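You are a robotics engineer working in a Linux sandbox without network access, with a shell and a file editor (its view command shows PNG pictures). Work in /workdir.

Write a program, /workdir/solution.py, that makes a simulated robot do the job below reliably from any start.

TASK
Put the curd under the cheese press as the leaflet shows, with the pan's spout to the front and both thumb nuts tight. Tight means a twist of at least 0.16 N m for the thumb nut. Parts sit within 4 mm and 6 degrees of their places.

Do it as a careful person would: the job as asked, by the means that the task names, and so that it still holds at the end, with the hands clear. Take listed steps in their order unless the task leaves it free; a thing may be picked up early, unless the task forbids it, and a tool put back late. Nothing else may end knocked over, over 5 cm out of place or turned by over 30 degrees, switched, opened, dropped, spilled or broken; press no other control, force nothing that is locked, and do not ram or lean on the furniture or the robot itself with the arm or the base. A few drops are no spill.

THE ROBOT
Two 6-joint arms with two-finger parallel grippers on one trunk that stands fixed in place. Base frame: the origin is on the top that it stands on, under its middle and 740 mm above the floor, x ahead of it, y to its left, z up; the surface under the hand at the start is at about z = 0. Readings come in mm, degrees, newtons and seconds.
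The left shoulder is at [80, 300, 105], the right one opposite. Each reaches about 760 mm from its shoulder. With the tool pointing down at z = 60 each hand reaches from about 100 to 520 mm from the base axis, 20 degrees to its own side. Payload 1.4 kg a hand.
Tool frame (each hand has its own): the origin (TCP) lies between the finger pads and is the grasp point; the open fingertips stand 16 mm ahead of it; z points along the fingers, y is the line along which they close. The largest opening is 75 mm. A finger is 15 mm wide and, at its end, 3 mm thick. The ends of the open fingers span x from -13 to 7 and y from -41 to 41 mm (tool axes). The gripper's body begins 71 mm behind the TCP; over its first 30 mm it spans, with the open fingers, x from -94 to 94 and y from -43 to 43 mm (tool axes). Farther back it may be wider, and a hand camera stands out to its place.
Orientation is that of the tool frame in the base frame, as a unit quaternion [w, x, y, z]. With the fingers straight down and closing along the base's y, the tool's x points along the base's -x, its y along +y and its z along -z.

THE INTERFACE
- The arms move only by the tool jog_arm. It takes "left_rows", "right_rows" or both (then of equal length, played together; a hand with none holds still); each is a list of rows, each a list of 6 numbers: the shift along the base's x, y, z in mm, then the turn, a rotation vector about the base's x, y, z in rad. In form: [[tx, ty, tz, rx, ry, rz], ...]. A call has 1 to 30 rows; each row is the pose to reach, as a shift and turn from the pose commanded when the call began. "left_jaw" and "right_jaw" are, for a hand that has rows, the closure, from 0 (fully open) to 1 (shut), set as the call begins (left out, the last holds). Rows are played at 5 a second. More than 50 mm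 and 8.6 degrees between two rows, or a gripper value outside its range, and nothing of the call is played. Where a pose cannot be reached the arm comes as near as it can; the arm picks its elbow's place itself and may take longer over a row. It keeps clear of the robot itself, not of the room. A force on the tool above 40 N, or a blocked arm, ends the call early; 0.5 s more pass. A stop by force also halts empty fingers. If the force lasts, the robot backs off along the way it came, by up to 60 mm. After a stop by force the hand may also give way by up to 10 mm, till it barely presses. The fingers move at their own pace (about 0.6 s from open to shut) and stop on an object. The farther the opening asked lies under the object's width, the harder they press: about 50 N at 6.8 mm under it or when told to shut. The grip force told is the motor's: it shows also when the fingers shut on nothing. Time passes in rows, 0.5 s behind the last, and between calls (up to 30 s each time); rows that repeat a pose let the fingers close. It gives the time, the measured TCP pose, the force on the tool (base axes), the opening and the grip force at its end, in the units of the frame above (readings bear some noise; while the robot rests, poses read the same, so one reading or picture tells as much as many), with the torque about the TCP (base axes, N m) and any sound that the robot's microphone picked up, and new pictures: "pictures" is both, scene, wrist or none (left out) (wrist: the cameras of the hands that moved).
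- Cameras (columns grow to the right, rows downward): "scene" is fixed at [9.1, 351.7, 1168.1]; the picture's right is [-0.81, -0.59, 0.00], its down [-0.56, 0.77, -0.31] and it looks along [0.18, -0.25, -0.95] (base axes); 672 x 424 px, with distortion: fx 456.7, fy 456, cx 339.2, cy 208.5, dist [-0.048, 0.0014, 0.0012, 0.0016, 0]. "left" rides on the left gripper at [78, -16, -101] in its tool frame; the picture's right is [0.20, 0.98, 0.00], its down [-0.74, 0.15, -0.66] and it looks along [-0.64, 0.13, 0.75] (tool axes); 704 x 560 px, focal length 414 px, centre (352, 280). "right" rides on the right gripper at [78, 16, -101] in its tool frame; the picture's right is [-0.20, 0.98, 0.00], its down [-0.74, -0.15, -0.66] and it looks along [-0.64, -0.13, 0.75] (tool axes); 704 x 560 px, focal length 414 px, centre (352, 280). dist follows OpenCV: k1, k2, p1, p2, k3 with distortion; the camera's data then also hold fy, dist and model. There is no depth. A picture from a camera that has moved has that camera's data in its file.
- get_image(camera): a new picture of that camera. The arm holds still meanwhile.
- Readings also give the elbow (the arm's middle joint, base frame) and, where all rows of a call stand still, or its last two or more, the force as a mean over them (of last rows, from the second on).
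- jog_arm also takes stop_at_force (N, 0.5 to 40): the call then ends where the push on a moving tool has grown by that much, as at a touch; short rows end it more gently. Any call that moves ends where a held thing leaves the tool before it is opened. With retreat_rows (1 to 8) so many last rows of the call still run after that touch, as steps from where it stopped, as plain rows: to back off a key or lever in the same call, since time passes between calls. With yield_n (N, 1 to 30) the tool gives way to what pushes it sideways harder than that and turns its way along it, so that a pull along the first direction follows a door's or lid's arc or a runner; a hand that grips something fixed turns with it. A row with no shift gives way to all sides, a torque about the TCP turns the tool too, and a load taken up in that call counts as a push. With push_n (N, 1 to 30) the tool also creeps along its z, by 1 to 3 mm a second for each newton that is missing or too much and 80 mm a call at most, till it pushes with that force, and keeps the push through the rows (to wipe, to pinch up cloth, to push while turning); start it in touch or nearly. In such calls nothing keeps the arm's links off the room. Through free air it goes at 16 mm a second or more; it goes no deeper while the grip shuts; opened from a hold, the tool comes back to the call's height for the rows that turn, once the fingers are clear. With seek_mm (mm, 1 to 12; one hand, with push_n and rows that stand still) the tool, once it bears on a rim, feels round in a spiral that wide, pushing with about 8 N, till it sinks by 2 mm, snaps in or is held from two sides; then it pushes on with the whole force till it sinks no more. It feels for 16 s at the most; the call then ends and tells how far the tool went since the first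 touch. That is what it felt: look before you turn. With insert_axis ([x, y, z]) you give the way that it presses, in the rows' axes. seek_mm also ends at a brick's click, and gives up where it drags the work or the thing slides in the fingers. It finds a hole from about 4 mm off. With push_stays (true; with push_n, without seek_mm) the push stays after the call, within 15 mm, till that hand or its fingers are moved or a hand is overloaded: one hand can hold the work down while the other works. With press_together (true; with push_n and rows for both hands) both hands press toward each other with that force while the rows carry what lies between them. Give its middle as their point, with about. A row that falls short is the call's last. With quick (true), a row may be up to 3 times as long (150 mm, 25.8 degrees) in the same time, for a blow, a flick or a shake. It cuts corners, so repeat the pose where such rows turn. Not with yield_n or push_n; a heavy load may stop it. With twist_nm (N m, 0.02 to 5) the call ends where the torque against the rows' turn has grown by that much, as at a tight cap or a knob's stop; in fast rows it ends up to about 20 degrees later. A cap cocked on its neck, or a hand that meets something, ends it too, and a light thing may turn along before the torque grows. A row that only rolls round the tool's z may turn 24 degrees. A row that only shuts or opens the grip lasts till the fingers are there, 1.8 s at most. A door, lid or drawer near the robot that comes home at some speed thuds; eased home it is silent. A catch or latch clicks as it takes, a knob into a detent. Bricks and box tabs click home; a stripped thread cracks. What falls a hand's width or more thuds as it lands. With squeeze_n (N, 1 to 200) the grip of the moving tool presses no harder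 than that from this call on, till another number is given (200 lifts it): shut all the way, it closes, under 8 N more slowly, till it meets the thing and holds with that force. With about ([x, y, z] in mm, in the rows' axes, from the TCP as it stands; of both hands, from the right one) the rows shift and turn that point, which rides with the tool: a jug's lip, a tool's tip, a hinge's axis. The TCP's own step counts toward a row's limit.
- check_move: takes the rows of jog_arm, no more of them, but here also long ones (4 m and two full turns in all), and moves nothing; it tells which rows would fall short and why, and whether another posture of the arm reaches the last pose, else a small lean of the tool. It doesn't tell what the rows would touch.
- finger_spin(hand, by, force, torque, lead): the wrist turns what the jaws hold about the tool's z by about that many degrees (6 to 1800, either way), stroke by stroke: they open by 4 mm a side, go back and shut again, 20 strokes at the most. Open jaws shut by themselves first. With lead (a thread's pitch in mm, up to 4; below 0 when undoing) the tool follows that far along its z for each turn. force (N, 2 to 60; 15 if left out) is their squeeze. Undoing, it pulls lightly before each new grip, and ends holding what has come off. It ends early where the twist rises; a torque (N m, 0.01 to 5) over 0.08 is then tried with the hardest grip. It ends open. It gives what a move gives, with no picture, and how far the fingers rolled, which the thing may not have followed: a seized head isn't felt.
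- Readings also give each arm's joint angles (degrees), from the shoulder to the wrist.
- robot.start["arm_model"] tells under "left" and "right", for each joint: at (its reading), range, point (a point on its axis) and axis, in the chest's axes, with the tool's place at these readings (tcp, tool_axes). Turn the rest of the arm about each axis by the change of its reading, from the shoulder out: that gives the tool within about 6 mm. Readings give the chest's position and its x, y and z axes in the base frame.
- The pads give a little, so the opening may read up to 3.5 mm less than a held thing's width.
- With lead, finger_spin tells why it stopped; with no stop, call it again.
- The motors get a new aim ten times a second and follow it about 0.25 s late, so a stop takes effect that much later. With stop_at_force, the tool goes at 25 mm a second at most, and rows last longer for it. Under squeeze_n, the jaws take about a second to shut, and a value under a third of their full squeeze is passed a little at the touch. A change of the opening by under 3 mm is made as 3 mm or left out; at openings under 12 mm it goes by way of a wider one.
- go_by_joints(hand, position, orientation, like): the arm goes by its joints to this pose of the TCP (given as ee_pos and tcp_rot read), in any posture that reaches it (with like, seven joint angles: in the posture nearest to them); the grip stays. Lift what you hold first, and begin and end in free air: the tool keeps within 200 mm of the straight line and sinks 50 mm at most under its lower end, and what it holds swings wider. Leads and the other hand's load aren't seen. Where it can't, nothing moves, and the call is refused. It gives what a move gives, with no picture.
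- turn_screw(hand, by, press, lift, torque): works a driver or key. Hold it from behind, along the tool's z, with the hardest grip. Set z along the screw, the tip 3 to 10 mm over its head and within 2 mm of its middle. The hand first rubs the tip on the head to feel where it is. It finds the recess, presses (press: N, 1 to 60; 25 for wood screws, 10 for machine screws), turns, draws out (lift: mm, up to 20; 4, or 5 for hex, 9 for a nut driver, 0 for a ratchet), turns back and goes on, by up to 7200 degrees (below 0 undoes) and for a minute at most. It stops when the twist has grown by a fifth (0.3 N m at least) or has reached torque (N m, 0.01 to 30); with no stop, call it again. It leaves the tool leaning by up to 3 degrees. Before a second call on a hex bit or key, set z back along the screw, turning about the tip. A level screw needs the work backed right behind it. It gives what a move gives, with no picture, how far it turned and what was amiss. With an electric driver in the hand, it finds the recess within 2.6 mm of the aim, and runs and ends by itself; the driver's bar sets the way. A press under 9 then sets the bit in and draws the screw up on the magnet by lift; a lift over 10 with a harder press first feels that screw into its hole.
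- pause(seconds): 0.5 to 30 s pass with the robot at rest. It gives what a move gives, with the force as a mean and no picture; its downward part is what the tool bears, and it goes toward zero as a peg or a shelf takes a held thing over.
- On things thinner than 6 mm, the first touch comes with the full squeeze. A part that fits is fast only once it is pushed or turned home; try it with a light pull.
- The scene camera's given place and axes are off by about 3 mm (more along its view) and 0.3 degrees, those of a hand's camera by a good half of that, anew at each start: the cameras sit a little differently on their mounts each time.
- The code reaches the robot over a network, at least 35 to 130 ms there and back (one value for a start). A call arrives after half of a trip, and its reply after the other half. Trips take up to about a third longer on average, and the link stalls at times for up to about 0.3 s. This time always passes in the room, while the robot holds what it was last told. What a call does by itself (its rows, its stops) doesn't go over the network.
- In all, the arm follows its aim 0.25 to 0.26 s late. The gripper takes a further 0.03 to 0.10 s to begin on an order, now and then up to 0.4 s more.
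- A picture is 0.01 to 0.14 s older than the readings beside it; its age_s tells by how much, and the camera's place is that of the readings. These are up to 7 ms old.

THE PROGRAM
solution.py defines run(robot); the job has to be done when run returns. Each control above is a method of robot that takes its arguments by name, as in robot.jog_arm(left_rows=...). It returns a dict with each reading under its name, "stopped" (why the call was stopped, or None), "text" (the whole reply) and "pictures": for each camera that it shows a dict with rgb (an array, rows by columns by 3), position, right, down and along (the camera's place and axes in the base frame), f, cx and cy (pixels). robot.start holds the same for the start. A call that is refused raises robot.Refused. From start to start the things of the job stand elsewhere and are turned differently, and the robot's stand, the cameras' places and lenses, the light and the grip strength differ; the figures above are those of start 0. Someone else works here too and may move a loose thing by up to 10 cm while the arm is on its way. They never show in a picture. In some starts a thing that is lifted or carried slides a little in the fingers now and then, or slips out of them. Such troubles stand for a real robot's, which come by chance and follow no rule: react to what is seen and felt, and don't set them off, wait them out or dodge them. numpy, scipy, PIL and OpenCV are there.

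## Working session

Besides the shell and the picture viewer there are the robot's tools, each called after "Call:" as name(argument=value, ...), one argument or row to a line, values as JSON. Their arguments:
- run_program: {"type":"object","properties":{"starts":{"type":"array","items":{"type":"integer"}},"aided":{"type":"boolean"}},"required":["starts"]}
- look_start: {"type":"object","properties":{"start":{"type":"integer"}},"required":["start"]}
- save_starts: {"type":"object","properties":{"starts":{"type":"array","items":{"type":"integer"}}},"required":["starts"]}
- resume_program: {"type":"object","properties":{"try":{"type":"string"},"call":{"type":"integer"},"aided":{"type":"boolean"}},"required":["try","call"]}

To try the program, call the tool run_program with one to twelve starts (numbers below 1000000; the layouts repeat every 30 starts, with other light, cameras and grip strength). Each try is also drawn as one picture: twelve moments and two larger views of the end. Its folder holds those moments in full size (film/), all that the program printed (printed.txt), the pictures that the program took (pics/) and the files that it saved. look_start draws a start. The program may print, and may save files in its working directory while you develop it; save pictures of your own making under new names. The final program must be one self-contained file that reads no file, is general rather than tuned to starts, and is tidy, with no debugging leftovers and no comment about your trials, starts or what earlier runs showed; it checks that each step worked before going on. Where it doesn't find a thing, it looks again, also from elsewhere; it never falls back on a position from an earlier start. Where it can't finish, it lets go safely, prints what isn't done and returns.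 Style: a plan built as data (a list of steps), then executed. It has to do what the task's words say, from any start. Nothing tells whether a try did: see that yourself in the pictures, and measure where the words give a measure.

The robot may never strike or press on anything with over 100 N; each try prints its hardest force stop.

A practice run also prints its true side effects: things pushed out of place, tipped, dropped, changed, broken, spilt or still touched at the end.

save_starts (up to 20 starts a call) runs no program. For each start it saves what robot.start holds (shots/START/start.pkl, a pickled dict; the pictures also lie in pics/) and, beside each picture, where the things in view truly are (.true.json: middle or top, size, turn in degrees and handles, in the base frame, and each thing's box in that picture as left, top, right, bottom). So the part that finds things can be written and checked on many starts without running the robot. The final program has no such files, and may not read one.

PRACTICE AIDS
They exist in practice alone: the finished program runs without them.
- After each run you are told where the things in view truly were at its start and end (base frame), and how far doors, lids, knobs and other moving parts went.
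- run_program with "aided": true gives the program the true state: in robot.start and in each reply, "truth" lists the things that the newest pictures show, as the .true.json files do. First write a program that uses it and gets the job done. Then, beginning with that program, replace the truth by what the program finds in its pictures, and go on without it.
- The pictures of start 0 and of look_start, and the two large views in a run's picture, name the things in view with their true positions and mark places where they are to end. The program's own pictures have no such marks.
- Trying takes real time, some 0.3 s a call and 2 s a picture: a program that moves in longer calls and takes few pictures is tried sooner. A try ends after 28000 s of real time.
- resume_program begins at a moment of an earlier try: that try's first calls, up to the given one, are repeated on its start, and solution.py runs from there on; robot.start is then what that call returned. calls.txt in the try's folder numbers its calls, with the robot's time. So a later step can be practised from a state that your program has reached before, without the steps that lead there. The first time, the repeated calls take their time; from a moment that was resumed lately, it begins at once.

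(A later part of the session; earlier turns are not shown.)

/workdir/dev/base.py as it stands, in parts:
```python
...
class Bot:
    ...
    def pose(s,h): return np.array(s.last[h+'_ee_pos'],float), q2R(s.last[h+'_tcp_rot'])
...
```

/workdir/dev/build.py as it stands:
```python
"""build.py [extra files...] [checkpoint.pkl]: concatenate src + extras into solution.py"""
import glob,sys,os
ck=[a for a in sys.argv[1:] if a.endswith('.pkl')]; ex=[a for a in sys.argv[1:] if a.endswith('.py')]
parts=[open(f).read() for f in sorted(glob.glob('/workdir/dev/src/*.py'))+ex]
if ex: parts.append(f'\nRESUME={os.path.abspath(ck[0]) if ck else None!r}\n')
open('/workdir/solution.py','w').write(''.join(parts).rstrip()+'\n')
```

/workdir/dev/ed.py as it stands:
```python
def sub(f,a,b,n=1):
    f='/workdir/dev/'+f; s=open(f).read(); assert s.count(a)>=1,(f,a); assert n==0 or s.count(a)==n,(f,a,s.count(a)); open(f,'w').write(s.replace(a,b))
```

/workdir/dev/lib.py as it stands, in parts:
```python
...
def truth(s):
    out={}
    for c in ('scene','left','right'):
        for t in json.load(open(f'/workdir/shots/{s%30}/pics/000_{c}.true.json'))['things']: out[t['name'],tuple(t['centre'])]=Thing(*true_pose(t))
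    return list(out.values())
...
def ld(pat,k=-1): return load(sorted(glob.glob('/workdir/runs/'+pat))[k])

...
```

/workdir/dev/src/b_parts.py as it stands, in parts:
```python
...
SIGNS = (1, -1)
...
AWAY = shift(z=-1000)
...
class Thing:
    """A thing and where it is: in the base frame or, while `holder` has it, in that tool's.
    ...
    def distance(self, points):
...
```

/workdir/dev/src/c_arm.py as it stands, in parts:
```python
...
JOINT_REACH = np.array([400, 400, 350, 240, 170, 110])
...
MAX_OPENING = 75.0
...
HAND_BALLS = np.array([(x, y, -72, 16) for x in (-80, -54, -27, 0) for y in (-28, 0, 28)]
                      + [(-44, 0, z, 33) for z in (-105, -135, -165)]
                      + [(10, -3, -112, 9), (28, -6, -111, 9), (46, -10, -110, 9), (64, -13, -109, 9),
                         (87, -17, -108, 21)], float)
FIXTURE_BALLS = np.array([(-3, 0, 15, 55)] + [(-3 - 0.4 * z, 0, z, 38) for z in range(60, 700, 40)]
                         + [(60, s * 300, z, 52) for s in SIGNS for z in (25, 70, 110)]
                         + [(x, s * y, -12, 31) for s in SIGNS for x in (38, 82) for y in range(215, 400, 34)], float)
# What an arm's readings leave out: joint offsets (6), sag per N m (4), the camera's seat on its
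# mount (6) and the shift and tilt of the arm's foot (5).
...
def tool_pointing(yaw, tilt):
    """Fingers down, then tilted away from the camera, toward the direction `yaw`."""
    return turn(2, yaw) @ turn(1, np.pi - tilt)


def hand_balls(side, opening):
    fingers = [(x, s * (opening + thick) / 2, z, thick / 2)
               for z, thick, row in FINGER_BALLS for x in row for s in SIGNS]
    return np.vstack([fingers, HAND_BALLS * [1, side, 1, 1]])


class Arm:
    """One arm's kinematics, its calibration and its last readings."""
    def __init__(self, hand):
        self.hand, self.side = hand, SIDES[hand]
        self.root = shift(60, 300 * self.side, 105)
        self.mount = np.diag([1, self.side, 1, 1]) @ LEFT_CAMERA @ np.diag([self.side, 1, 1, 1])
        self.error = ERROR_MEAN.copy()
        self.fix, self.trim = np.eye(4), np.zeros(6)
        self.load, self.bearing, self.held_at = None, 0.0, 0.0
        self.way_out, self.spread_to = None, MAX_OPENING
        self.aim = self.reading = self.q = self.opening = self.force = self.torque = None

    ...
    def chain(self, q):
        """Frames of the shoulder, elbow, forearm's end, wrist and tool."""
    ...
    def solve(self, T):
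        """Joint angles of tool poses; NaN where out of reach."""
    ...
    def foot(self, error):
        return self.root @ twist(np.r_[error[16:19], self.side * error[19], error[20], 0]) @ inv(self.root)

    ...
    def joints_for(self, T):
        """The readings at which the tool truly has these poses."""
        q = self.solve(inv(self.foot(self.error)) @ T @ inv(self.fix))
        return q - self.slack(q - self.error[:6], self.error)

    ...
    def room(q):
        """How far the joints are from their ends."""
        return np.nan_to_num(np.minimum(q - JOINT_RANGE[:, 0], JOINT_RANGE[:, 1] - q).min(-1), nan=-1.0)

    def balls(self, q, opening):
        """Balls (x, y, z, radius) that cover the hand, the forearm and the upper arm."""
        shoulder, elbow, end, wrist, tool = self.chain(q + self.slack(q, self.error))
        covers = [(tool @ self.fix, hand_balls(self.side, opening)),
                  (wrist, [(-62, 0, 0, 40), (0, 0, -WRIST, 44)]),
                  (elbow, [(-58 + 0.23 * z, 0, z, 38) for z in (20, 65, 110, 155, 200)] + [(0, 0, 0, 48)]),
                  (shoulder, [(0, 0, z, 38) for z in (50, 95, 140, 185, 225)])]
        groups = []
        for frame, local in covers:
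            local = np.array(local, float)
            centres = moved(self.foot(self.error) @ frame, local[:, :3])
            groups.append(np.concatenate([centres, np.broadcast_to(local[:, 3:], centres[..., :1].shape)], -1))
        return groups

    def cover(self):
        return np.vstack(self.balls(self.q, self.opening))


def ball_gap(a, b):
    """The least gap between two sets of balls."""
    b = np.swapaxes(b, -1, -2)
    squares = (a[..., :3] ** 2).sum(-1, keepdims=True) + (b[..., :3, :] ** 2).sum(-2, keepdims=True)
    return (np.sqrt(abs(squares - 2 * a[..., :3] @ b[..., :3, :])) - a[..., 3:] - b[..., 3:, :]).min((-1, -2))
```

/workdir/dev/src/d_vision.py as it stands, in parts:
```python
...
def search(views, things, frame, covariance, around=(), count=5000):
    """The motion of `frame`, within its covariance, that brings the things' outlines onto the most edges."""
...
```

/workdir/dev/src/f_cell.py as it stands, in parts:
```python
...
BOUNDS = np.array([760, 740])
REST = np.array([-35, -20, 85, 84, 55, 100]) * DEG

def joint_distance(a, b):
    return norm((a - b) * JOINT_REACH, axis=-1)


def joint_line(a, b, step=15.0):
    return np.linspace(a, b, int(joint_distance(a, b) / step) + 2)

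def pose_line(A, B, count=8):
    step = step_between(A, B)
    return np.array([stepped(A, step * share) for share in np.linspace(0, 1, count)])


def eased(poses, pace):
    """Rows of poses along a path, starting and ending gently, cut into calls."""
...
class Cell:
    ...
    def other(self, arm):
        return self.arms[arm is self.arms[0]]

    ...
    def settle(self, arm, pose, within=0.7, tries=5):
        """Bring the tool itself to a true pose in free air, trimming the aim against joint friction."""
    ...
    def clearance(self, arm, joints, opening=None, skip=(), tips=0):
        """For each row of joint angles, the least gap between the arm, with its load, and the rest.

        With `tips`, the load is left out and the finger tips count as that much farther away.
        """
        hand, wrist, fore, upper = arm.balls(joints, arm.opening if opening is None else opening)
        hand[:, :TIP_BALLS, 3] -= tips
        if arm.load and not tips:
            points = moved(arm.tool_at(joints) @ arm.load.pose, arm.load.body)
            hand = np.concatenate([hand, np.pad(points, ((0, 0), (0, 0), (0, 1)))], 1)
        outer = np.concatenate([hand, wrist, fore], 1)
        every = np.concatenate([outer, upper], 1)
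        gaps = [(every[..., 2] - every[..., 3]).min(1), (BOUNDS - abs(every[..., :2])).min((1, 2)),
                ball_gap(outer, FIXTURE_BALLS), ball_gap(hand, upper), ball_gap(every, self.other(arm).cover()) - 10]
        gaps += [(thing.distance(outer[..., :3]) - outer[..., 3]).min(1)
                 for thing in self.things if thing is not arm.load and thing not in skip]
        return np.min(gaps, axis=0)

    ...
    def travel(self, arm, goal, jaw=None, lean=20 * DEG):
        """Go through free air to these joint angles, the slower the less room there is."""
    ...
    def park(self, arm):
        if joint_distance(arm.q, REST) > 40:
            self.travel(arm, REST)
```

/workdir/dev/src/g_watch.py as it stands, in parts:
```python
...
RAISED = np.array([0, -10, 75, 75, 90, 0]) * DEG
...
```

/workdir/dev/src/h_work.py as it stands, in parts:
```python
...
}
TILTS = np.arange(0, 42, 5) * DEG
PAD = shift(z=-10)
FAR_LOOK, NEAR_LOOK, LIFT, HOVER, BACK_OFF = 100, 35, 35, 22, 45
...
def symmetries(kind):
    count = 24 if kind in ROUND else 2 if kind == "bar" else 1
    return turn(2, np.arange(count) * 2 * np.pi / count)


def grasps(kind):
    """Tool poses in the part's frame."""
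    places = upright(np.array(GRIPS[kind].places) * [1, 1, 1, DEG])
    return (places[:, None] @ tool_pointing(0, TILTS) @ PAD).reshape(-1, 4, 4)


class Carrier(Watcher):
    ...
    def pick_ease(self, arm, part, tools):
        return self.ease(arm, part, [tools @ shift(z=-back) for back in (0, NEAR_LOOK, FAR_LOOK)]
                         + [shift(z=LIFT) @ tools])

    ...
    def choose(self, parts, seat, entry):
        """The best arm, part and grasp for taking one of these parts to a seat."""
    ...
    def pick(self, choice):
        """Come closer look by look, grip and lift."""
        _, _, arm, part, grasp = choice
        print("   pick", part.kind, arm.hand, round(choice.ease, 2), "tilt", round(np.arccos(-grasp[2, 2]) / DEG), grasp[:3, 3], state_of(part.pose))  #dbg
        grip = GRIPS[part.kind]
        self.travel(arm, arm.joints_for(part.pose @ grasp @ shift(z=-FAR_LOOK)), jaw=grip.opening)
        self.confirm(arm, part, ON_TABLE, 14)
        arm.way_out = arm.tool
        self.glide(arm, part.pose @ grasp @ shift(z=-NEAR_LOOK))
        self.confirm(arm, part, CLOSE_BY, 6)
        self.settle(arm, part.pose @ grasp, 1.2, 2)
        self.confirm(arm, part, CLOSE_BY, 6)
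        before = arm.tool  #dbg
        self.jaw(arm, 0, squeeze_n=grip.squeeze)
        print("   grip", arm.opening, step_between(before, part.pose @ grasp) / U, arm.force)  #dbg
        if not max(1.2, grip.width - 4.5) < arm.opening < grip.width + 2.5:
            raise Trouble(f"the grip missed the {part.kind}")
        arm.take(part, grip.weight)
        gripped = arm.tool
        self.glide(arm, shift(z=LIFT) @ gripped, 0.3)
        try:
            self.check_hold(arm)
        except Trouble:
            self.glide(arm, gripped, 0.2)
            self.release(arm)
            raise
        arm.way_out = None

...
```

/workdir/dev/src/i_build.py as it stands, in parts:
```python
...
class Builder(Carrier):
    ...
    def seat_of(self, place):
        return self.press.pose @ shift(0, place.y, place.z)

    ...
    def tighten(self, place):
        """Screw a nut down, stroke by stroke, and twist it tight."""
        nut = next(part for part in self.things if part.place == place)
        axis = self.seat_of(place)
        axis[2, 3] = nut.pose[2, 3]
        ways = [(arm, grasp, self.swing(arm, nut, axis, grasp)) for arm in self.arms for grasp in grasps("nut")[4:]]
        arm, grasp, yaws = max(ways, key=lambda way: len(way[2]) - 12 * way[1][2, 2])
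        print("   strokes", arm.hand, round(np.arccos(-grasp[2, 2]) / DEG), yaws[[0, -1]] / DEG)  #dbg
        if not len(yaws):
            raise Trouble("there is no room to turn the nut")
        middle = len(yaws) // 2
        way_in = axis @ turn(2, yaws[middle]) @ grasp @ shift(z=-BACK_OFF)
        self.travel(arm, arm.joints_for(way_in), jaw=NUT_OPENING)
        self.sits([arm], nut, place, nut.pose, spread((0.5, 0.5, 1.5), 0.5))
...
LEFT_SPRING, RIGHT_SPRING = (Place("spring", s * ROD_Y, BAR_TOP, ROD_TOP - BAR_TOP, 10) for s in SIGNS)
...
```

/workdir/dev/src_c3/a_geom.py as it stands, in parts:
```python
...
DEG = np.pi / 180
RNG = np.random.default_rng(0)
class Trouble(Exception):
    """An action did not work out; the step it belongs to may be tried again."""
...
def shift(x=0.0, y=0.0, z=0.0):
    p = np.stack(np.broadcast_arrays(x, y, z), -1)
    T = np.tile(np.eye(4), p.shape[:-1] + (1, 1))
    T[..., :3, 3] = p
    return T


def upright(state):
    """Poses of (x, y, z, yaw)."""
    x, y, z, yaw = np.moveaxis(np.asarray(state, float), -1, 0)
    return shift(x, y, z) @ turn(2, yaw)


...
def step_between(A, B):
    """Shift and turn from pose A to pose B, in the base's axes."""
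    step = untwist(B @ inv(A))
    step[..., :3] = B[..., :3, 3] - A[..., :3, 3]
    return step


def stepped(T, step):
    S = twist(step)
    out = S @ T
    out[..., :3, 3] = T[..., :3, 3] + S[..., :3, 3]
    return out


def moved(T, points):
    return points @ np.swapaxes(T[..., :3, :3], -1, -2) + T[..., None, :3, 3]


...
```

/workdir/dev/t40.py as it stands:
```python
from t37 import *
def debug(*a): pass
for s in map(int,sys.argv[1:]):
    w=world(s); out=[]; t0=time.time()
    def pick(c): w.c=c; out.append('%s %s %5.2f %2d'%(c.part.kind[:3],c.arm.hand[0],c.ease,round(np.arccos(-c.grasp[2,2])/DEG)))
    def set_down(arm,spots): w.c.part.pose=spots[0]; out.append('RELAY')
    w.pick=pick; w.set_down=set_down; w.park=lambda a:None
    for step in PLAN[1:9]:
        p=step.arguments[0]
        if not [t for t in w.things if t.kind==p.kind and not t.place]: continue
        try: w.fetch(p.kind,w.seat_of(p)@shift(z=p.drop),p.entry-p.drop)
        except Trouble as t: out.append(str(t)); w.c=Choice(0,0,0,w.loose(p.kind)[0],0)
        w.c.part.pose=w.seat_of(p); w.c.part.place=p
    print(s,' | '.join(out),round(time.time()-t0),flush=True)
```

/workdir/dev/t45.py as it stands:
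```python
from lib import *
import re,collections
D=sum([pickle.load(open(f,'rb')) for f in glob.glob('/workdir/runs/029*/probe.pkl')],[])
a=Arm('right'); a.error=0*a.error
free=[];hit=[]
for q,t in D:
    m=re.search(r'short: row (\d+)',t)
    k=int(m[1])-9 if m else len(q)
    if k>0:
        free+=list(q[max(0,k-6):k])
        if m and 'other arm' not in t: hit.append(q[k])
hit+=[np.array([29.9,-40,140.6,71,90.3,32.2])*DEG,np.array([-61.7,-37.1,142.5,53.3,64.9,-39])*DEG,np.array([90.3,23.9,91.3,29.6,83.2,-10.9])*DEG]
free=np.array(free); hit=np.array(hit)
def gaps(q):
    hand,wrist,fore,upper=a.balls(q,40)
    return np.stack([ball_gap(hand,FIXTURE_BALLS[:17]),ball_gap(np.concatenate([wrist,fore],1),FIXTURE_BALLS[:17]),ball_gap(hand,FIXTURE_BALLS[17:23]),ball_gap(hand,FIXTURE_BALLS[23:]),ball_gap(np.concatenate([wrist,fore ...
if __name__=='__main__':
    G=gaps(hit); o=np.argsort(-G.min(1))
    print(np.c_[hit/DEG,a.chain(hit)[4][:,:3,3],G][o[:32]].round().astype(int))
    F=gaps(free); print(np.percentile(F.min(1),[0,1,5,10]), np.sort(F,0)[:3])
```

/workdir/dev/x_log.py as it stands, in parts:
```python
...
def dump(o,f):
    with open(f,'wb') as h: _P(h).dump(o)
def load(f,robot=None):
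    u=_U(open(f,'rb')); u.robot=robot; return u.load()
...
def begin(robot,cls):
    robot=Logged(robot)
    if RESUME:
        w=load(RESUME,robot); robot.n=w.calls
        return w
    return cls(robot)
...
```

```bash
cd /workdir/dev; cat > t46.py <<'E'
from t45 import *
print(np.c_[hit/DEG,gaps(hit)][-3:].round())
for r,h in (('027_start37',1),('027_start38',0),('027_start40',1)):
    w=ld(r+'/ck*step6*'); arm=w.arms[h]; print(r,arm.error[16:19],arm.error[:6]/DEG)
    c=w.choose([t for t in w.things if t.kind=='spring' and not t.place and t.pose is not AWAY] or [Thing('spring',shift(66,-172,0))],w.seat_of(LEFT_SPRING)@shift(z=10),36)
    q=c.arm.joints_for(c.part.pose@c.grasp@shift(z=-np.arange(0,101,12.)))
    print(c.ease,w.clearance(c.arm,q,40,[c.part],tips=12)); print(gaps(q).min(1))
E
python t46.py
```

```text
[[ 30. -40. 141.  71.  90.  32. 180. 276.  14.  56. 136.  33.]
 [-62. -37. 142.  53.  65. -39. 319. 126.   3.  84. 130.  28.]
 [ 90.  24.  91.  30.  83. -11.  47. 101.  38.  47. 117. 234.]]
027_start37 [-18.81   0.53   0.51] [ 0.09  0.13 -0.16 -4.94  0.81 -2.11]
0.7796294134591455 [22.76 32.7  29.5  26.86 25.63 25.85 27.51 30.54 34.83]
[23.83 21.04 16.44 13.24 11.61 11.62 13.27 16.46 21.04]
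027_start38 [19.12  0.57 -4.69] [-0.11 -0.1   0.16  4.41 -1.41 -1.3 ]
1.0 [22.74 30.48 38.69 45.7  50.23 55.63 46.91 54.04 60.27]
[11.74 21.7  32.12 42.88 53.89 63.82 67.68 72.53 78.27]
027_start40 [17.06  8.9  -3.37] [-0.12  0.37  0.54  3.83  1.05 -2.17]
-0.07789424275189077 [-9.56 -7.71 -7.89 -9.09 -7.86 -5.78 -4.24 -2.97 -1.28]
[ -5.9  -10.16 -12.11 -11.51  -9.58  -7.42  -5.48  -2.55  -0.07]
```

```bash
cd /workdir/dev; cat > t47.py <<'E'
from lib import *
w=ld('027_start40/ck*step6*'); part=[t for t in w.things if t.kind=='spring' and not t.place][0]
arm=w.arms[0]; opts=symmetries('spring')@grasps('spring')[:,None]
e=w.pick_ease(arm,part,part.pose@opts); print(e.max(1),e.argmax(1))
k=e[-2].argmax(); T=part.pose@opts[-2,k]
for P in (T,T@shift(z=-35),T@shift(z=-100),shift(z=35)@T):
    q=arm.joints_for(P)[None]; hand,wrist,fore,upper=arm.balls(q,40); outer=np.concatenate([hand,wrist,fore],1)
    print(q/DEG,ball_gap(outer,FIXTURE_BALLS[:17]),ball_gap(outer,FIXTURE_BALLS[17:23]),ball_gap(outer,FIXTURE_BALLS[23:]),ball_gap(outer,w.arms[1].cover()),[(t.kind,round((t.distance(outer[..., :3]) - outer[..., 3]).min())) for t in w.things if t.kind in('press','bar','nut')])
c=w.choose([part],upright([250,-330,0,0]),0); print(c.arm.hand,c.ease)
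c=w.choose([part],upright([150,100,0,0]),0); print(c.arm.hand,c.ease)
E
python t47.py
```

```text
[-4.94 -4.94 -4.94 -4.94 -4.94 -1.46 -1.52 -1.23 -0.59] [ 0  0  0  0  0 20 20 16 16]
[[ 75.63  47.82  61.22  46.3   66.   -39.36]] [136.59] [2.4] [15.97] [8.05] [('press', 30), ('bar', 48), ('nut', 254), ('nut', 227)]
[[ 73.93  43.35  62.52  50.2   65.25 -41.03]] [149.63] [29.94] [41.52] [20.33] [('press', 52), ('bar', 49), ('nut', 259), ('nut', 209)]
[[ 70.53  36.94  61.12  59.53  63.79 -44.45]] [171.64] [89.35] [100.87] [56.96] [('press', 55), ('bar', 34), ('nut', 242), ('nut', 186)]
[[ 75.58  47.42  53.97  53.97  65.98 -39.4 ]] [137.34] [15.5] [40.] [0.74] [('press', 45), ('bar', 50), ('nut', 254), ('nut', 228)]
right 0.20700595885393774
right 0.20700595885393774
```

```bash
cd /workdir/dev; cat > t48.py <<'E'
from lib import *
H=[]
for s in range(30):
    for t in truth(s):
        p=t.pose[:2,3]; d=min(norm(p-[60,300]),norm(p-[60,-300])); m=norm(p)
        if d<185 or m<165: H.append((s,t.kind,*p.round(),round(d),round(m)))
print('\n'.join(' '.join(map(str,h)) for h in sorted(H,key=lambda h:h[4])))
pickle.dump(H,open('hard.pkl','wb'))
E
python t48.py | column -c 180
cat > x_exp.py <<'E'

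def run(robot):
    w=begin(robot,Builder); r=w.robot
    for a in w.arms: w.travel(a,RAISED,jaw=0)
    for a in w.arms: w.park(a)
    L,R=w.arms; out=[]; rng=np.random.default_rng(int(abs(robot.start['left_ee_pos'][2]*10)))
    w.travel(R,np.array([0,-15,85,80,90,0])*DEG,jaw=40); t0=time.time()
    a=R
    while len(out)<1200 and time.time()-t0<400:
        c,lo,hi=(([60,-300],85,200),([60,-300],85,200),([60,300],85,170),([0,0],80,170))[len(out)%4]
        ang=rng.uniform(-110,110)*DEG; d=rng.uniform(lo,hi)
        p=[c[0]+d*np.cos(ang),c[1]+d*np.sin(ang),15]
        T=shift(*p)@tool_pointing(rng.uniform(-np.pi,np.pi),rng.uniform(-30,45)*DEG)
        poses=np.array([T@shift(z=z) for z in np.arange(-160,1,8)]); q=a.solve(poses)
        if a.room(q).min()<2*DEG: continue
        way=a.chain(np.linspace(a.q,q[0],10)[1:-1])[4]
        try: o=r.check_move(**{a.hand+'_rows':step_between(a.aim,np.vstack([way,poses])).round(5).tolist()})
        except r.Refused as e: print(e); continue
        out.append((q,o['text']))
    pickle.dump(out,open('probe.pkl','wb')); print(len(out),time.time()-t0)
E
python build.py x_log.py x_exp.py
```

```text
bash: column: command not found
Exception ignored on flushing sys.stdout:
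BrokenPipeError: [Errno 32] Broken pipe
```

Call:
run_program(
  starts=[40],
)

```text
start 40: the program ran to its end; ended at 112 s after 1205 calls; force stops 0; side effects: none; picture: runs/030_start40/film.png
truly, at the start (base frame, mm): whey pan middle [164.0, 137.0, 10.0], turned -20.0 degrees; curd mould middle [399.0, -307.0, 41.0], turned -9.0 degrees; wooden follower middle [202.0, -493.0, 32.0], turned -69.0 degrees; cross bar middle [406.0, -17.0, 10.0], turned -73.0 degrees; coil spring middle [397.0, -424.0, 15.0], turned -78.0 degrees; coil spring middle [142.0, -241.0, 15.0], turned -8.0 degrees; thumb nut middle [362.0, 185.0, 7.0], turned 126.0 degrees; thumb nut middle [370.0, 247.0, 7.0], turned 115.0 degrees; leaflet middle [617.0, -126.0, 133.0], turned -92.0 degrees
truly, at the end (base frame, mm): whey pan middle [164.0, 137.0, 10.0], turned -20.0 degrees; curd mould middle [399.0, -307.0, 41.0], turned -9.0 degrees; cross bar middle [406.0, -17.0, 10.0], turned -73.0 degrees; coil spring middle [397.0, -424.0, 15.0], turned -78.0 degrees; coil spring middle [142.0, -241.0, 15.0], turned -8.0 degrees; thumb nut middle [362.0, 185.0, 7.0], turned 126.0 degrees; thumb nut middle [370.0, 247.0, 7.0], turned 115.0 degrees; leaflet middle [617.0, -126.0, 133.0], turned -92.0 degrees
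1200 178.44328689575195
```

```bash
cd /workdir/dev; python t48.py | paste - - - -; cat > t49.py <<'E'
from lib import *
import re
D=sum([pickle.load(open(f,'rb')) for f in glob.glob('/workdir/runs/029*/probe.pkl')+glob.glob('/workdir/runs/030*/probe.pkl')],[])
a=Arm('right'); a.error=0*a.error
free=[];hit=[];why=[]
for q,t in D:
    m=re.search(r'short: row (\d+)',t)
    k=int(m[1])-9 if m else len(q)
    if k>0:
        free+=list(q[max(0,k-5):k:2]) if m else [q[-1],q[-5],q[-9]]
        if m: hit.append(q[k]); why.append('other arm' in t)
free=np.array(free); hit=np.array(hit); why=np.array(why)
def groups(q,op=40):
    hand,wrist,fore,upper=a.balls(q,op); n=hand.shape[1]-len(HAND_BALLS)
    return dict(fing=hand[:,:n],body=hand[:,n:n+12],motor=hand[:,n+12:n+15],cam=hand[:,n+15:],wrist=wrist,fore=fore),upper
FX=dict(mast=FIXTURE_BALLS[:17],own=FIXTURE_BALLS[20:23],oth=FIXTURE_BALLS[17:20],plate=FIXTURE_BALLS[23:])
def G(q,op=40):
    g,upper=groups(q,op); return {(i,j):ball_gap(g[i],f) for i in g for j,f in {**FX,'upper':upper}.items() if not (j=='upper' and i=='fore')}
if __name__=='__main__':
    print(len(hit),len(free),why.sum())
    H=G(hit[~why]); F=G(free); keys=list(H); A=np.array([H[k] for k in keys]); near=A.argmin(0)
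    for n,k in enumerate(keys):
        if (near==n).any(): print(k,(near==n).sum(),'hit',np.percentile(A[n,near==n],[0,10,50,90,100]).round(),'free',np.percentile(F[k],[0,.5,2]).round())
E
python t49.py
```

```text
10 spring 142.0 -241.0 101 280	6 nut 139.0 234.0 103 272	1 spring 144.0 -239.0 104 279	11 nut 148.0 226.0 115 270
13 spring 95.0 -411.0 116 422	7 nut 162.0 228.0 125 280	12 spring 153.0 -383.0 125 412	29 mould 177.0 -254.0 126 310
8 spring 66.0 -172.0 128 184	18 spring 136.0 -185.0 138 230	20 mould 177.0 -226.0 138 287	25 spring 202.0 -285.0 143 349
2 nut 192.0 365.0 147 412	15 spring 212.0 -317.0 153 381	22 spring 43.0 -148.0 153 154	26 spring 213.0 -306.0 153 373
1 nut 188.0 388.0 155 431	14 follower 186.0 -209.0 155 280	5 spring 203.0 -372.0 160 424	15 mould 162.0 -175.0 161 238
6 follower 213.0 -244.0 163 324	0 nut 213.0 364.0 166 422	13 nut 226.0 305.0 166 380	25 pan 227.0 297.0 167 373
12 pan 215.0 227.0 171 312	20 pan 217.0 233.0 171 318	16 spring 213.0 -379.0 172 435	27 follower 226.0 -252.0 173 338
12 nut 218.0 372.0 174 431	14 mould 224.0 -362.0 175 426	3 mould 239.0 -318.0 180 398	16 spring 166.0 -154.0 180 226
17 follower 94.0 -119.0 184 152	27 nut 237.0 349.0 184 422	19 mould 116.0 -476.0 185 490	13 spring 119.0 -49.0 258 129
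22 mould 117.0 -48.0 258 126	3 spring 132.0 -31.0 278 136	23 mould 117.0 -17.0 289 118	
592 4458 29
('fing', 'mast') 89 hit [-8.  3.  9. 20. 24.] free [-7.  6. 12.]
('fing', 'oth') 43 hit [-12.   3.  15.  30.  37.] free [-6.  8. 19.]
('fing', 'plate') 36 hit [-4.  1. 12. 29. 40.] free [-12.  11.  24.]
('body', 'mast') 4 hit [ 3.  4.  7. 10. 10.] free [ 1. 12. 23.]
('body', 'oth') 2 hit [21. 21. 22. 23. 23.] free [ 4. 17. 27.]
('cam', 'mast') 48 hit [-18.  -9.   7.  15.  19.] free [-19.   0.  15.]
('cam', 'own') 159 hit [-18. -13.  -2.   5.  20.] free [-14.  -7.  -1.]
('cam', 'plate') 3 hit [25. 25. 25. 28. 28.] free [10. 31. 45.]
('cam', 'upper') 176 hit [-17. -13.  -9.  -1.   4.] free [-13.  -8.  -5.]
('wrist', 'mast') 3 hit [ 0.  1.  2. 14. 17.] free [-3. 17. 41.]
```

```bash
cd /workdir/dev; cat > t50.py <<'E'
from t49 import *
keep=G(free); m=np.min(list(keep.values()),0); fr=free[m<60]; fr=fr[RNG.permutation(len(fr))[:1200]]
Q=np.vstack([hit,fr]); y=np.r_[np.ones(len(hit)),-np.ones(len(fr))]
sh,el,end,wr,tool=a.chain(Q); upper=a.balls(Q,40)[3]; wrist=a.balls(Q,40)[1]
names='op fing body motor cam camx camy camz mast foot towerR towerZ0 towerZ1 towerX plateR plateZ plateX upper'.split()
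p0=np.array([50,5,5,5,0,87,17,-108,38,55,52,25,110,60,31,-12,22,38.])
def model(p,split=False):
    op,fi,bo,mo,ca,cx,cy,cz,ma,ft,tR,z0,z1,tx,pR,pZ,pX,up=p
    h=hand_balls(-1,op).copy(); n=len(h)-len(HAND_BALLS); h[:n,3]+=fi; h[n:n+12,3]+=bo; h[n+12:n+15,3]+=mo; h[n+15:,3]+=ca; h[-1,:3]=cx,cy,cz
    H=np.concatenate([moved(tool,h[:,:3]),np.broadcast_to(h[:,3:],(len(Q),len(h),1))],-1)
    Fx=np.array([(-3,0,15,ft)]+[(-3-.4*z,0,z,ma) for z in range(60,340,40)]+[(tx,s*300,z,tR) for s in SIGNS for z in (z0,(z0+z1)/2,z1)]+[(60+x*pX,s*yy,pZ,pR) for s in SIGNS for x in (-1,1) for yy in range(215,400,34)])
    U_=upper.copy(); U_[...,3]=up
    return np.minimum(ball_gap(np.concatenate([H,wrist],1),Fx),ball_gap(H,U_))
def res(p):
    g=model(p); r=(y*g+2).clip(0); return np.r_[np.sqrt(2*(np.sqrt(1+r*r/4)-1)+1e-9)*np.where(y>0,1.5,1),(p-p0)*.03]
r=least_squares(res,p0,diff_step=None,x_scale=5,max_nfev=25,jac=lambda p:np.array([(res(p+.5*e)-res(p-.5*e)) for e in np.eye(len(p))]).T)
print(dict(zip(names,r.x.round()))); g=model(r.x)
print('hit',np.percentile(g[y>0],[50,90,95,99,100]).round(1),'free',np.percentile(g[y<0],[0,1,5,10]).round(1))
o=np.argsort(-g[y>0])[:8]; print(np.c_[hit[o]/DEG,tool[o,:3,3],g[o],why[o]].round())
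E
time python t50.py
```

```text
{'op': np.float64(44.0), 'fing': np.float64(14.0), 'body': np.float64(5.0), 'motor': np.float64(5.0), 'cam': np.float64(3.0), 'camx': np.float64(95.0), 'camy': np.float64(19.0), 'camz': np.float64(-100.0), 'mast': np.float64(44.0), 'foot': np.float64(49.0), 'towerR': np.float64(49.0), 'towerZ0': np.float64(25.0), 'towerZ1': np.float64(102.0), 'towerX': np.float64(60.0), 'plateR': np.float64(16.0), 'plateZ': np.float64(40.0), 'plateX': np.float64(11.0), 'upper': np.float64(18.0)}
hit [-4.6  0.1  1.9  7.3 26.6] free [-27.4 -14.8  -4.6  -2.1]
[[ 87.  38.  61.  62.  83. -18.  76. 175.  97.  27.   1.]
 [ 88.  38.  61.  68.  69. -56.  51. 167.  95.  17.   1.]
 [ 84.  47.  40.  76.  68. -50.  84. 200. 123.  17.   1.]
 [ 94.  25.  69.  62.  93.   7.  31. 139. 153.  17.   1.]
 [ 83.  43.  51.  65.  66. -45.  85. 208. 112.  10.   1.]
 [ 92.  23. 101.  34.  87.  -8.  41. 110.  25.   8.   0.]
 [ 93.  -9. 133.  26. 114.  35.  88.   2.  53.   7.   0.]
 [ 89.  12. 113.  11.  88.  -2.  61. 147.  72.   7.   0.]]
real	0m39.718s
user	0m32.424s
sys	0m9.810s
```

```bash
cd /workdir/dev; cat > t50.py <<'E'
from t49 import *
keep=G(free); m=np.min(list(keep.values()),0); fr=free[m<60]; fr=fr[RNG.permutation(len(fr))[:1200]]
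Q=np.vstack([hit[~why],fr]); y=np.r_[np.ones((~why).sum()),-np.ones(len(fr))]
sh,el,end,wr,tool=a.chain(Q); upper=a.balls(Q,40)[3]; wrist=a.balls(Q,40)[1]
names='r0 x0 z0 y0 r1 x1 z1 r2 x2 z2 camr camx camy camz mast foot towerR towerZ1 plateR plateZ plateL upper'.split()
p0=np.array([22,0,-5,15, 45,-20,-50, 45,-50,-80, 24,95,19,-100,44,50,49,102,40,15,70,20.])
def model(p):
    r0,x0,z0,y0,r1,x1,z1,r2,x2,z2,cr,cx,cy,cz,ma,ft,tR,tz,pR,pZ,pL,up=p
    h=np.array([(x0,y0,z0,r0),(x0,-y0,z0,r0),(x1,0,z1,r1),(x2,0,z2,r2),(cx,cy,cz,cr),(45,10,-108,14)])
    H=np.concatenate([moved(tool,h[:,:3]),np.broadcast_to(h[:,3:],(len(Q),len(h),1))],-1)
    Fx=np.array([(-3,0,15,ft)]+[(-3-.4*z,0,z,ma) for z in range(60,340,40)]+[(60,s*300,z,tR) for s in SIGNS for z in (25,70,tz)]+[(60,s*300+k*pL,pZ,pR) for s in SIGNS for k in (-1,-.5,.5,1)])
    U_=upper.copy(); U_[...,3]=up
    return np.minimum(ball_gap(np.concatenate([H,wrist],1),Fx),ball_gap(H,U_))
def res(p):
    g=model(p); r=(y*g+2).clip(0); return np.r_[np.sqrt(2*(np.sqrt(1+r*r/4)-1)+1e-9)*np.where(y>0,1.5,1),(p-p0)*.03]
r=least_squares(res,p0,x_scale=5,max_nfev=40,jac=lambda p:np.array([(res(p+.5*e)-res(p-.5*e)) for e in np.eye(len(p))]).T)
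print(dict(zip(names,r.x.round().tolist()))); g=model(r.x)
print('hit',np.percentile(g[y>0],[50,90,95,99,100]).round(1),'free',np.percentile(g[y<0],[0,1,5,10]).round(1))
o=np.argsort(-g[y>0])[:5]; print(np.c_[Q[o]/DEG,tool[o,:3,3],g[o]].round())
L=Arm('left'); L.error=0*L.error; L.q=REST; L.opening=0
b=a.balls(hit[why],40); print(np.sort(np.minimum(ball_gap(np.concatenate(b,1),L.cover()),999)).round())
E
time python t50.py
```

```text
{'r0': 19.0, 'x0': 6.0, 'z0': 15.0, 'y0': 15.0, 'r1': 47.0, 'x1': -15.0, 'z1': -40.0, 'r2': 66.0, 'x2': -44.0, 'z2': -69.0, 'camr': 19.0, 'camx': 96.0, 'camy': 19.0, 'camz': -97.0, 'mast': 47.0, 'foot': 57.0, 'towerR': 53.0, 'towerZ1': 100.0, 'plateR': 41.0, 'plateZ': 20.0, 'plateL': 71.0, 'upper': 21.0}
hit [-4.6 -0.2  1.7  6.7 10.1] free [-23.9 -13.   -4.9  -2. ]
[[ 93.  -9. 133.  26. 114.  35.  88.   2.  53.  10.]
 [ 86.   6. 109.  61.  84. -59.  99. -13.  74.   9.]
 [ 87.   2. 114.  59.  86. -44.  94. -37.  71.   9.]
 [ 94.   1.  95.  81.  87. -44.  61. -44. 161.   9.]
 [110. -19. 125.  55. 126.  60.  42. -51. 119.   8.]]
[-3. -3. -2.  1.  1.  4.  6.  7.  7.  7.  9. 10. 11. 11. 14. 15. 16. 16. 17. 19. 19. 21. 21. 24. 30. 30. 34. 36. 39.]
real	0m4.410s
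user	0m6.928s
sys	0m0.156s
```

```bash
cd /workdir/dev; python3 - <<'E'
from ed import sub
sub('src/c_arm.py','''# What an arm's readings leave out''','''# The robot does not let these balls, which ride with the hand as it is read, into those around its body.
GUARD_BALLS = np.array([(6, 15, 15, 19), (6, -15, 15, 19), (-15, 0, -40, 47), (-44, 0, -69, 66),
                        (45, -10, -108, 14), (96, -19, -97, 20)], float)
GUARDED_BALLS = np.array([(-3, 0, 15, 60)] + [(-3 - 0.4 * z, 0, z, 53) for z in range(60, 700, 40)]
                         + [(60, s * 300, z, 53) for s in SIGNS for z in (70, 100)]
                         + [(60, s * y, 20, 43) for s in SIGNS for y in range(230, 400, 35)], float)
# What an arm's readings leave out''')
sub('src/c_arm.py','''        self.way_out, self.spread_to = None, MAX_OPENING
''','''        self.way_out, self.spread_to, self.stalls = None, MAX_OPENING, []
''')
sub('src/c_arm.py','''                  (shoulder, [(0, 0, z, 38) for z in (50, 95, 140, 185, 225)])]
        groups = []
        for frame, local in covers:
            local = np.array(local, float)
            centres = moved(self.foot(self.error) @ frame, local[:, :3])
            groups.append(np.concatenate([centres, np.broadcast_to(local[:, 3:], centres[..., :1].shape)], -1))
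        return groups

    def cover(self):
        return np.vstack(self.balls(self.q, self.opening))

''','''                  (shoulder, UPPER_ARM_BALLS)]
        return [moved_balls(self.foot(self.error) @ frame, local) for frame, local in covers]

    def cover(self):
        return np.vstack(self.balls(self.q, self.opening))

    def guard_gap(self, q, other):
        """How far these joint angles are from where the robot halts the hand to spare itself."""
        shoulder, *_, tool = self.chain(q)
        hand = moved_balls(tool, GUARD_BALLS * [1, self.side, 1, 1])
        gaps = [ball_gap(hand, GUARDED_BALLS), ball_gap(hand, moved_balls(shoulder, UPPER_ARM_BALLS)) + 15,
                ball_gap(hand, moved_balls(other.chain(other.q)[0], UPPER_ARM_BALLS)) - 25]
        return np.min(gaps + [joint_distance(q, stall) / 2 - 25 for stall in self.stalls], axis=0)


def joint_distance(a, b):
    return norm((a - b) * JOINT_REACH, axis=-1)


def moved_balls(T, balls):
    balls = np.array(balls, float)
    centres = moved(T, balls[:, :3])
    return np.concatenate([centres, np.broadcast_to(balls[:, 3:], centres[..., :1].shape)], -1)

''')
sub('src/c_arm.py','FIXTURE_BALLS = np.array','UPPER_ARM_BALLS = [(0, 0, z, 38) for z in (10, 50, 95, 140, 185, 225)]\nFIXTURE_BALLS = np.array')
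sub('src/f_cell.py','''def joint_distance(a, b):
    return norm((a - b) * JOINT_REACH, axis=-1)


''','')
sub('src/f_cell.py','''def pose_line(A, B, count=8):
    step = step_between(A, B)
    return np.array([stepped(A, step * share) for share in np.linspace(0, 1, count)])


''','')
sub('src/f_cell.py','''        gaps = [(every[..., 2] - every[..., 3]).min(1), (BOUNDS - abs(every[..., :2])).min((1, 2)),
                ball_gap(outer, FIXTURE_BALLS), ball_gap(hand, upper), ball_gap(every, self.other(arm).cover()) - 10]
''','''        other = self.other(arm)
        gaps = [(every[..., 2] - every[..., 3]).min(1), (BOUNDS - abs(every[..., :2])).min((1, 2)),
                ball_gap(outer, FIXTURE_BALLS) + 6, ball_gap(hand, upper) + 6,
                ball_gap(every, other.cover()) - 10, arm.guard_gap(joints, other) + 6]
''')
sub('src/h_work.py','TILTS = np.arange(0, 42, 5) * DEG','TILTS = np.arange(-20, 42, 5) * DEG')
sub('src/i_build.py','grasps("nut")[4:]','grasps("nut")[-5:]')
sub('src/h_work.py','for back in (0, NEAR_LOOK, FAR_LOOK)]','for back in (0, NEAR_LOOK, 65, FAR_LOOK)]')
sub('src/h_work.py','''        self.settle(arm, part.pose @ grasp, 1.2, 2)
''','''        self.settle(arm, part.pose @ grasp, 1.2, 2)
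        if norm(step_between(arm.tool, part.pose @ grasp)[:3]) > 7:
            arm.stalls.append(arm.q)
            raise Trouble(f"the {arm.hand} hand does not get down to the {part.kind}")
''')
sub('t40.py',"round(np.arccos(-c.grasp[2,2])/DEG)","round(np.arccos(-c.grasp[2,2])/DEG*np.sign(-c.grasp[2,0]))")
E
cat > t51.py <<'E'
from t49 import *
L=Arm('left'); L.error=0*L.error; L.q=REST; L.opening=0
g=a.guard_gap(hit,L); print(np.percentile(g[~why],[50,90,95,99,100]),np.sort(g[why]).round()); print(np.percentile(a.guard_gap(free,L),[1,5,10,20]))
E
python t51.py
cat > plan.sh <<'E'
(python t40.py $(seq 0 14) > /tmp/a.txt 2>&1 & python t40.py $(seq 15 29) > /tmp/b.txt 2>&1; wait); cat /tmp/a.txt /tmp/b.txt | grep -v "relay " | python3 -c "
import sys,re
for l in sys.stdin:
    p=l.strip().split(' | '); keep=[x for i,x in enumerate(p) if 'RELAY' in ''.join(p[i:i+2]) or 'there' in x or float((re.findall(r'-?\d\.\d\d',x)+[9])[0])<0.25]
    if keep: print(l.split()[0],keep)
"
E
bash plan.sh
```

```text
[-6.85 -1.97 -1.13  2.78  7.56] [-38. -35. -35. -32. -31. -31. -30. -30. -28. -28. -27. -27. -26. -26. -26. -24. -23. -23. -23. -21. -20. -20. -19. -18. -12.  -9.  -8.  -5.   4.]
[-22.73 -10.29  -4.81   0.06]
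1 ['spr r  0.21  5', 'RELAY']
4 ['bar l  0.17 25']
5 ['bar l  0.66  0', 'RELAY']
6 ['bar r  0.46 35', 'RELAY', 'nut l  0.32  0', 'RELAY']
8 ['spr r -0.00 10', 'RELAY']
10 ['bar r  0.20 35', 'spr r  0.17  5', 'RELAY']
11 ['11 pan l  0.22 -10', 'nut l  0.47  5', 'RELAY']
12 ['spr r  0.47 10', 'RELAY']
13 ['spr r -0.00 -15', 'RELAY']
15 ['bar r  0.60 -10', 'RELAY']
24 ['spr r  1.00 10', 'RELAY']
29 ['bar l  0.59 -5', 'RELAY']
```

```bash
cd /workdir/dev; grep -a -A200 "^STEP set the pan" ../runs/027_start37/printed.txt | grep -av "found\|look" | cut -c1-150 | head -34;  grep -a -A50 "^STEP start the left thumb nut 0" ../runs/027_start36/printed.txt | grep -av "found\|look" | cut -c1-220 | sed "s/'mou.*'nut'/'nut'/" | head -34
```

```text
STEP set the pan on the base, its spout to the front 0 77 36 27
   pick pan left 0.65 tilt 15 [56.5  24.59 23.66] [181.01  87.45  -1.51   0.58]
   grip 2.6 [ 0.74  0.57 -3.46  0.04 -0.26 -0.02] [-1.9  0.8  5.6]
   align {'pan': 0.84, 'pre': 0.82} [ 0.03  0.27  0.93  0.05 -0.41 -0.06] [array([-0.33, -0.1 , -0.86]), array([-0.98, -1.65, -0.05])]
      dipped [-2.95 -2.62  0.93 -3.02  2.89  0.13] [ 1.  -0.8 -1.8]
      slid [ 1.76  1.43  1.26 -3.62  3.32  0.01] [ 1.  -0.7 -2.3]
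      level [-0.58 -0.02 -6.11 -0.66  0.11 -0.31] [ 0.  -0.1 -3.4]
      centred [-0.07 -0.78  5.03 -0.48  0.01  0.27] [ 0.1 -0.8  0.5]
   sits {'pan': 0.84, 'pre': 0.86} [ 0.47 -0.11  3.12 -0.67 -2.7   0.83]
   sits {'pan': 0.84, 'pre': 0.86} [ 0.47  0.21  3.1  -0.95 -2.68  0.75]
Trouble while trying to set the pan on the base, its spout to the front: the pan does not sit in its place.
STEP set the pan on the base, its spout to the front 1 265 116 44
   pick pan left 0.74 tilt 20 [56.5   3.42 23.4 ] [ 295.91 -124.06   25.27    0.01]
   grip 2.7 [ 0.53 -1.11  0.53 -0.58 -0.05 -0.37] [-0.5 -0.3 -0.1]
   align {'pan': 0.83, 'pre': 0.85} [-0.3   0.5   1.16 -0.09 -0.26  0.  ] [array([-0.08, -0.32, -1.06]), array([-0.17, -2.89,  1.45])]
      dipped [-1.72 -3.07  0.38 -2.75  2.78  0.14] [ 0.2 -0.4 -1.7]
      slid [ 1.31  1.36 -0.02 -3.2   3.36  0.06] [ 0.1 -1.  -1.5]
      level [-0.73  0.45 -5.56 -0.3   0.57 -0.12] [-0.3  0.3 -2.4]
      centred [ 2.16 -0.88  5.19 -0.71 -0.76  0.24] [ 0.6 -0.5  2.4]
   sits {'pan': 0.81, 'pre': 0.87} [ 4.08  0.23  3.5  -0.02 -2.95  0.28]
   sits {'pan': 0.81, 'pre': 0.81} [ 3.97  0.26  3.67 -0.06 -2.93  0.24]
Trouble while trying to set the pan on the base, its spout to the front: the pan does not sit in its place.
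STEP set the pan on the base, its spout to the front 2 428 193 59
   pick pan left 0.64 tilt 10 [-56.5   37.74  23.85] [ 299.41 -124.01   25.83    0.  ]
   grip 2.6 [ 0.23 -0.64 -0.71 -0.21 -0.1  -0.16] [0.1 0.8 0.7]
   align {'pan': 0.87, 'pre': 0.69} [-1.   -0.43  1.05  0.09  0.19 -0.36] [array([-0.65, -0.65, -0.79]), array([-1.94, -0.41, -0.71])]
   align {'pan': 0.86, 'pre': 0.69} [ 0.35  0.26 -0.5   0.01  0.09  0.14] [array([-0.43, -0.34, -0.55]), array([-2.12, -0.67, -0.54])]
      dipped [ 2.73 -3.27  1.87 -3.14 -2.82  0.09] [-0.3  0.1 -1.9]
      slid [-1.76 -0.06  2.02 -4.05 -3.25 -0.22] [ 1.2 -1.  -2.7]
      level [ 0.34 -0.46 -4.5  -0.51 -0.77 -0.24] [-0.5  1.2 -3. ]
      centred [ 0.53 -0.75  2.8  -0.43 -0.51 -0.09] [-0.2 -0.3  0.3]
   sits {'pan': 0.87, 'pre': 0.71} [ 0.51 -0.81  2.78 -3.09 -0.12 -0.37]
   sits {'pan': 0.87, 'pre': 0.86} [ 0.74 -0.65  2.75 -3.37 -0.03 -0.24]
Trouble while trying to set the pan on the base, its spout to the front: the pan does not sit in its place.
STEP start the left thumb nut 0 737 348 72
   pick nut right 0.27 tilt 40 [ 3.21 -5.57 17.66] [138.59 233.78  -0.54   0.  ]
   grip 28.9 [-0.22  2.9  -3.08  0.03 -0.27  0.09] [-0.1 -0.4  0.1]
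   align {'nut': 0.96, 'spr': 0.84, 'pre': 0.77} [ 1.93 -0.5  -0.88  0.65  0.03 -0.05] [array([ 1.66, -1.31, -0.11]), array([ 0.07,  0.54, -0.49])]
   align {'nut': 0.96, 'spr': 0.87, 'pre': 0.77} [-0.42 -0.11  0.59  0.08  0.03 -0.04] [array([ 1.17, -0.91, -0.43]), array([ 0.18,  0.26, -0.45])]
      over [-2.55 -3.63 11.3  -0.04 -0.07  0.16] [-0.6 -0.2 -0.9]
      down [-2.44 -3.43 -0.33  0.17 -0.18  0.18] [0.9 0.2 0.5]
      wiggled [-1.13 -3.52 -0.39  0.29 -0.33 -0.05] [0.  0.8 0. ]
   align {'nut': 0.93, 'spr': 0.83, 'pre': 0.73} [ 0.29 -0.55  0.17  0.28  0.23  0.09] [array([ 1.57, -0.89, -0.72]), array([ 0.23,  0.12, -0.32])]
      over [-2.5  -3.79  9.16 -0.14  0.11  0.1 ] [ 0.1  1.2 -0.3]
      down [-2.57 -3.82 -0.39 -0.2   0.02  0.08] [0.9 0.2 0.2]
      wiggled [-2.05 -2.49 -0.42  0.33  0.02  0.02] [ 0.3  1.6 -0.1]
   align {'nut': 0.94, 'spr': 0.85, 'pre': 0.75} [-0.85  0.21  0.25 -0.17 -0.21  0.04] [array([ 0.99, -0.27, -0.36]), array([ 0.29, -0.02, -0.2 ])]
   align {'nut': 0.95, 'spr': 0.86, 'pre': 0.74} [-0.36  0.21 -0.3  -0.04  0.11 -0.02] [array([ 0.84, -0.13,  0.16]), array([ 0.28, -0.04, -0.15])]
      over [-2.84 -3.63 10.8  -0.09  0.03  0.01] [-0.5  0.3 -0.7]
      down [-2.34 -3.63 -0.57 -0.22  0.14 -0.11] [0.8 0.4 0.4]
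      wiggled [-0.14 -1.07 -2.85  0.74  0.    0.08] [-0.7  0.3 -0.6]
   align {'nut': 0.92, 'spr': 0.79, 'pre': 0.75} [ 1.61 -1.05  0.1  -0.53 -0.4  -0.09] [array([ 2.01, -0.96, -0.76]), array([ 0.41, -0.41,  0.01])]
   align {'nut': 0.96, 'spr': 0.82, 'pre': 0.75} [-1.22  0.7   0.26  0.11  0.01  0.05] [array([ 0.94, -0.24, -0.19]), array([ 0.4 , -0.41, -0.02])]
   align {'nut': 0.95, 'spr': 0.87, 'pre': 0.77} [-0.18 -0.17 -0.11 -0.18  0.02  0.04] [array([ 1.02, -0.04, -0.11]), array([ 0.31, -0.49,  0.07])]
      over [-2.88 -4.52 11.65 -0.08  0.03 -0.03] [ 0.1 -0.7 -1.5]
      down [-2.46 -3.77 -0.4   0.04 -0.03  0.02] [1.5 0.9 0. ]
      wiggled [-1.3  -1.16 -1.27  0.6  -0.49  0.05] [-1.1 -0.4 -1.8]
Trouble while trying to start the left thumb nut: the nut did not go in.
STEP start the left thumb nut 1 958 489 85
   pick nut left 0.39 tilt 30 [-4.33  2.5  18.66] [321.31 163.17  -0.25   0.  ]
   grip 28.5 [ 0.6  -0.72 -0.39 -0.05  0.09  0.06] [-0.1  0.4 -0.6]
   align {'nut': 0.87, 'spr': 0.71, 'pre': 0.83} [-1.77  1.1   0.92 -0.23  0.36 -0.11] [array([ 0.69,  0.28, -1.03]), array([-1.88, -0.61, -0.38])]
   align {'nut': 0.85, 'spr': 0.73, 'pre': 0.78} [-1.62  0.03 -0.41  0.27  0.16 -0.08] [array([ 1.85, -0.51, -1.14]), array([-1.76, -0.39, -0.3 ])]
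   align {'nut': 0.86, 'spr': 0.75, 'pre': 0.81} [ 0.52 -0.37  0.2  -0.01 -0.08  0.12] [array([ 1.52, -0.59, -1.4 ]), array([-1.61, -0.31, -0.37])]
      over [-0.01  0.08  2.89 -0.15 -0.08 -0.16] [-0.3 -0.2 -0.8]
      down [-0.05 -0.28 -5.43 -0.62  0.01 -0.29] [-0.3 -0.4  0.7]
      turned [ -0.5   -0.11  -9.09  -0.12  -0.92 -53.07] [0.  0.6 1.1]
      pulled [ -0.43   0.85  -8.06   0.33   1.11 -54.48] [-1.1 -0.5 -7.7]
```

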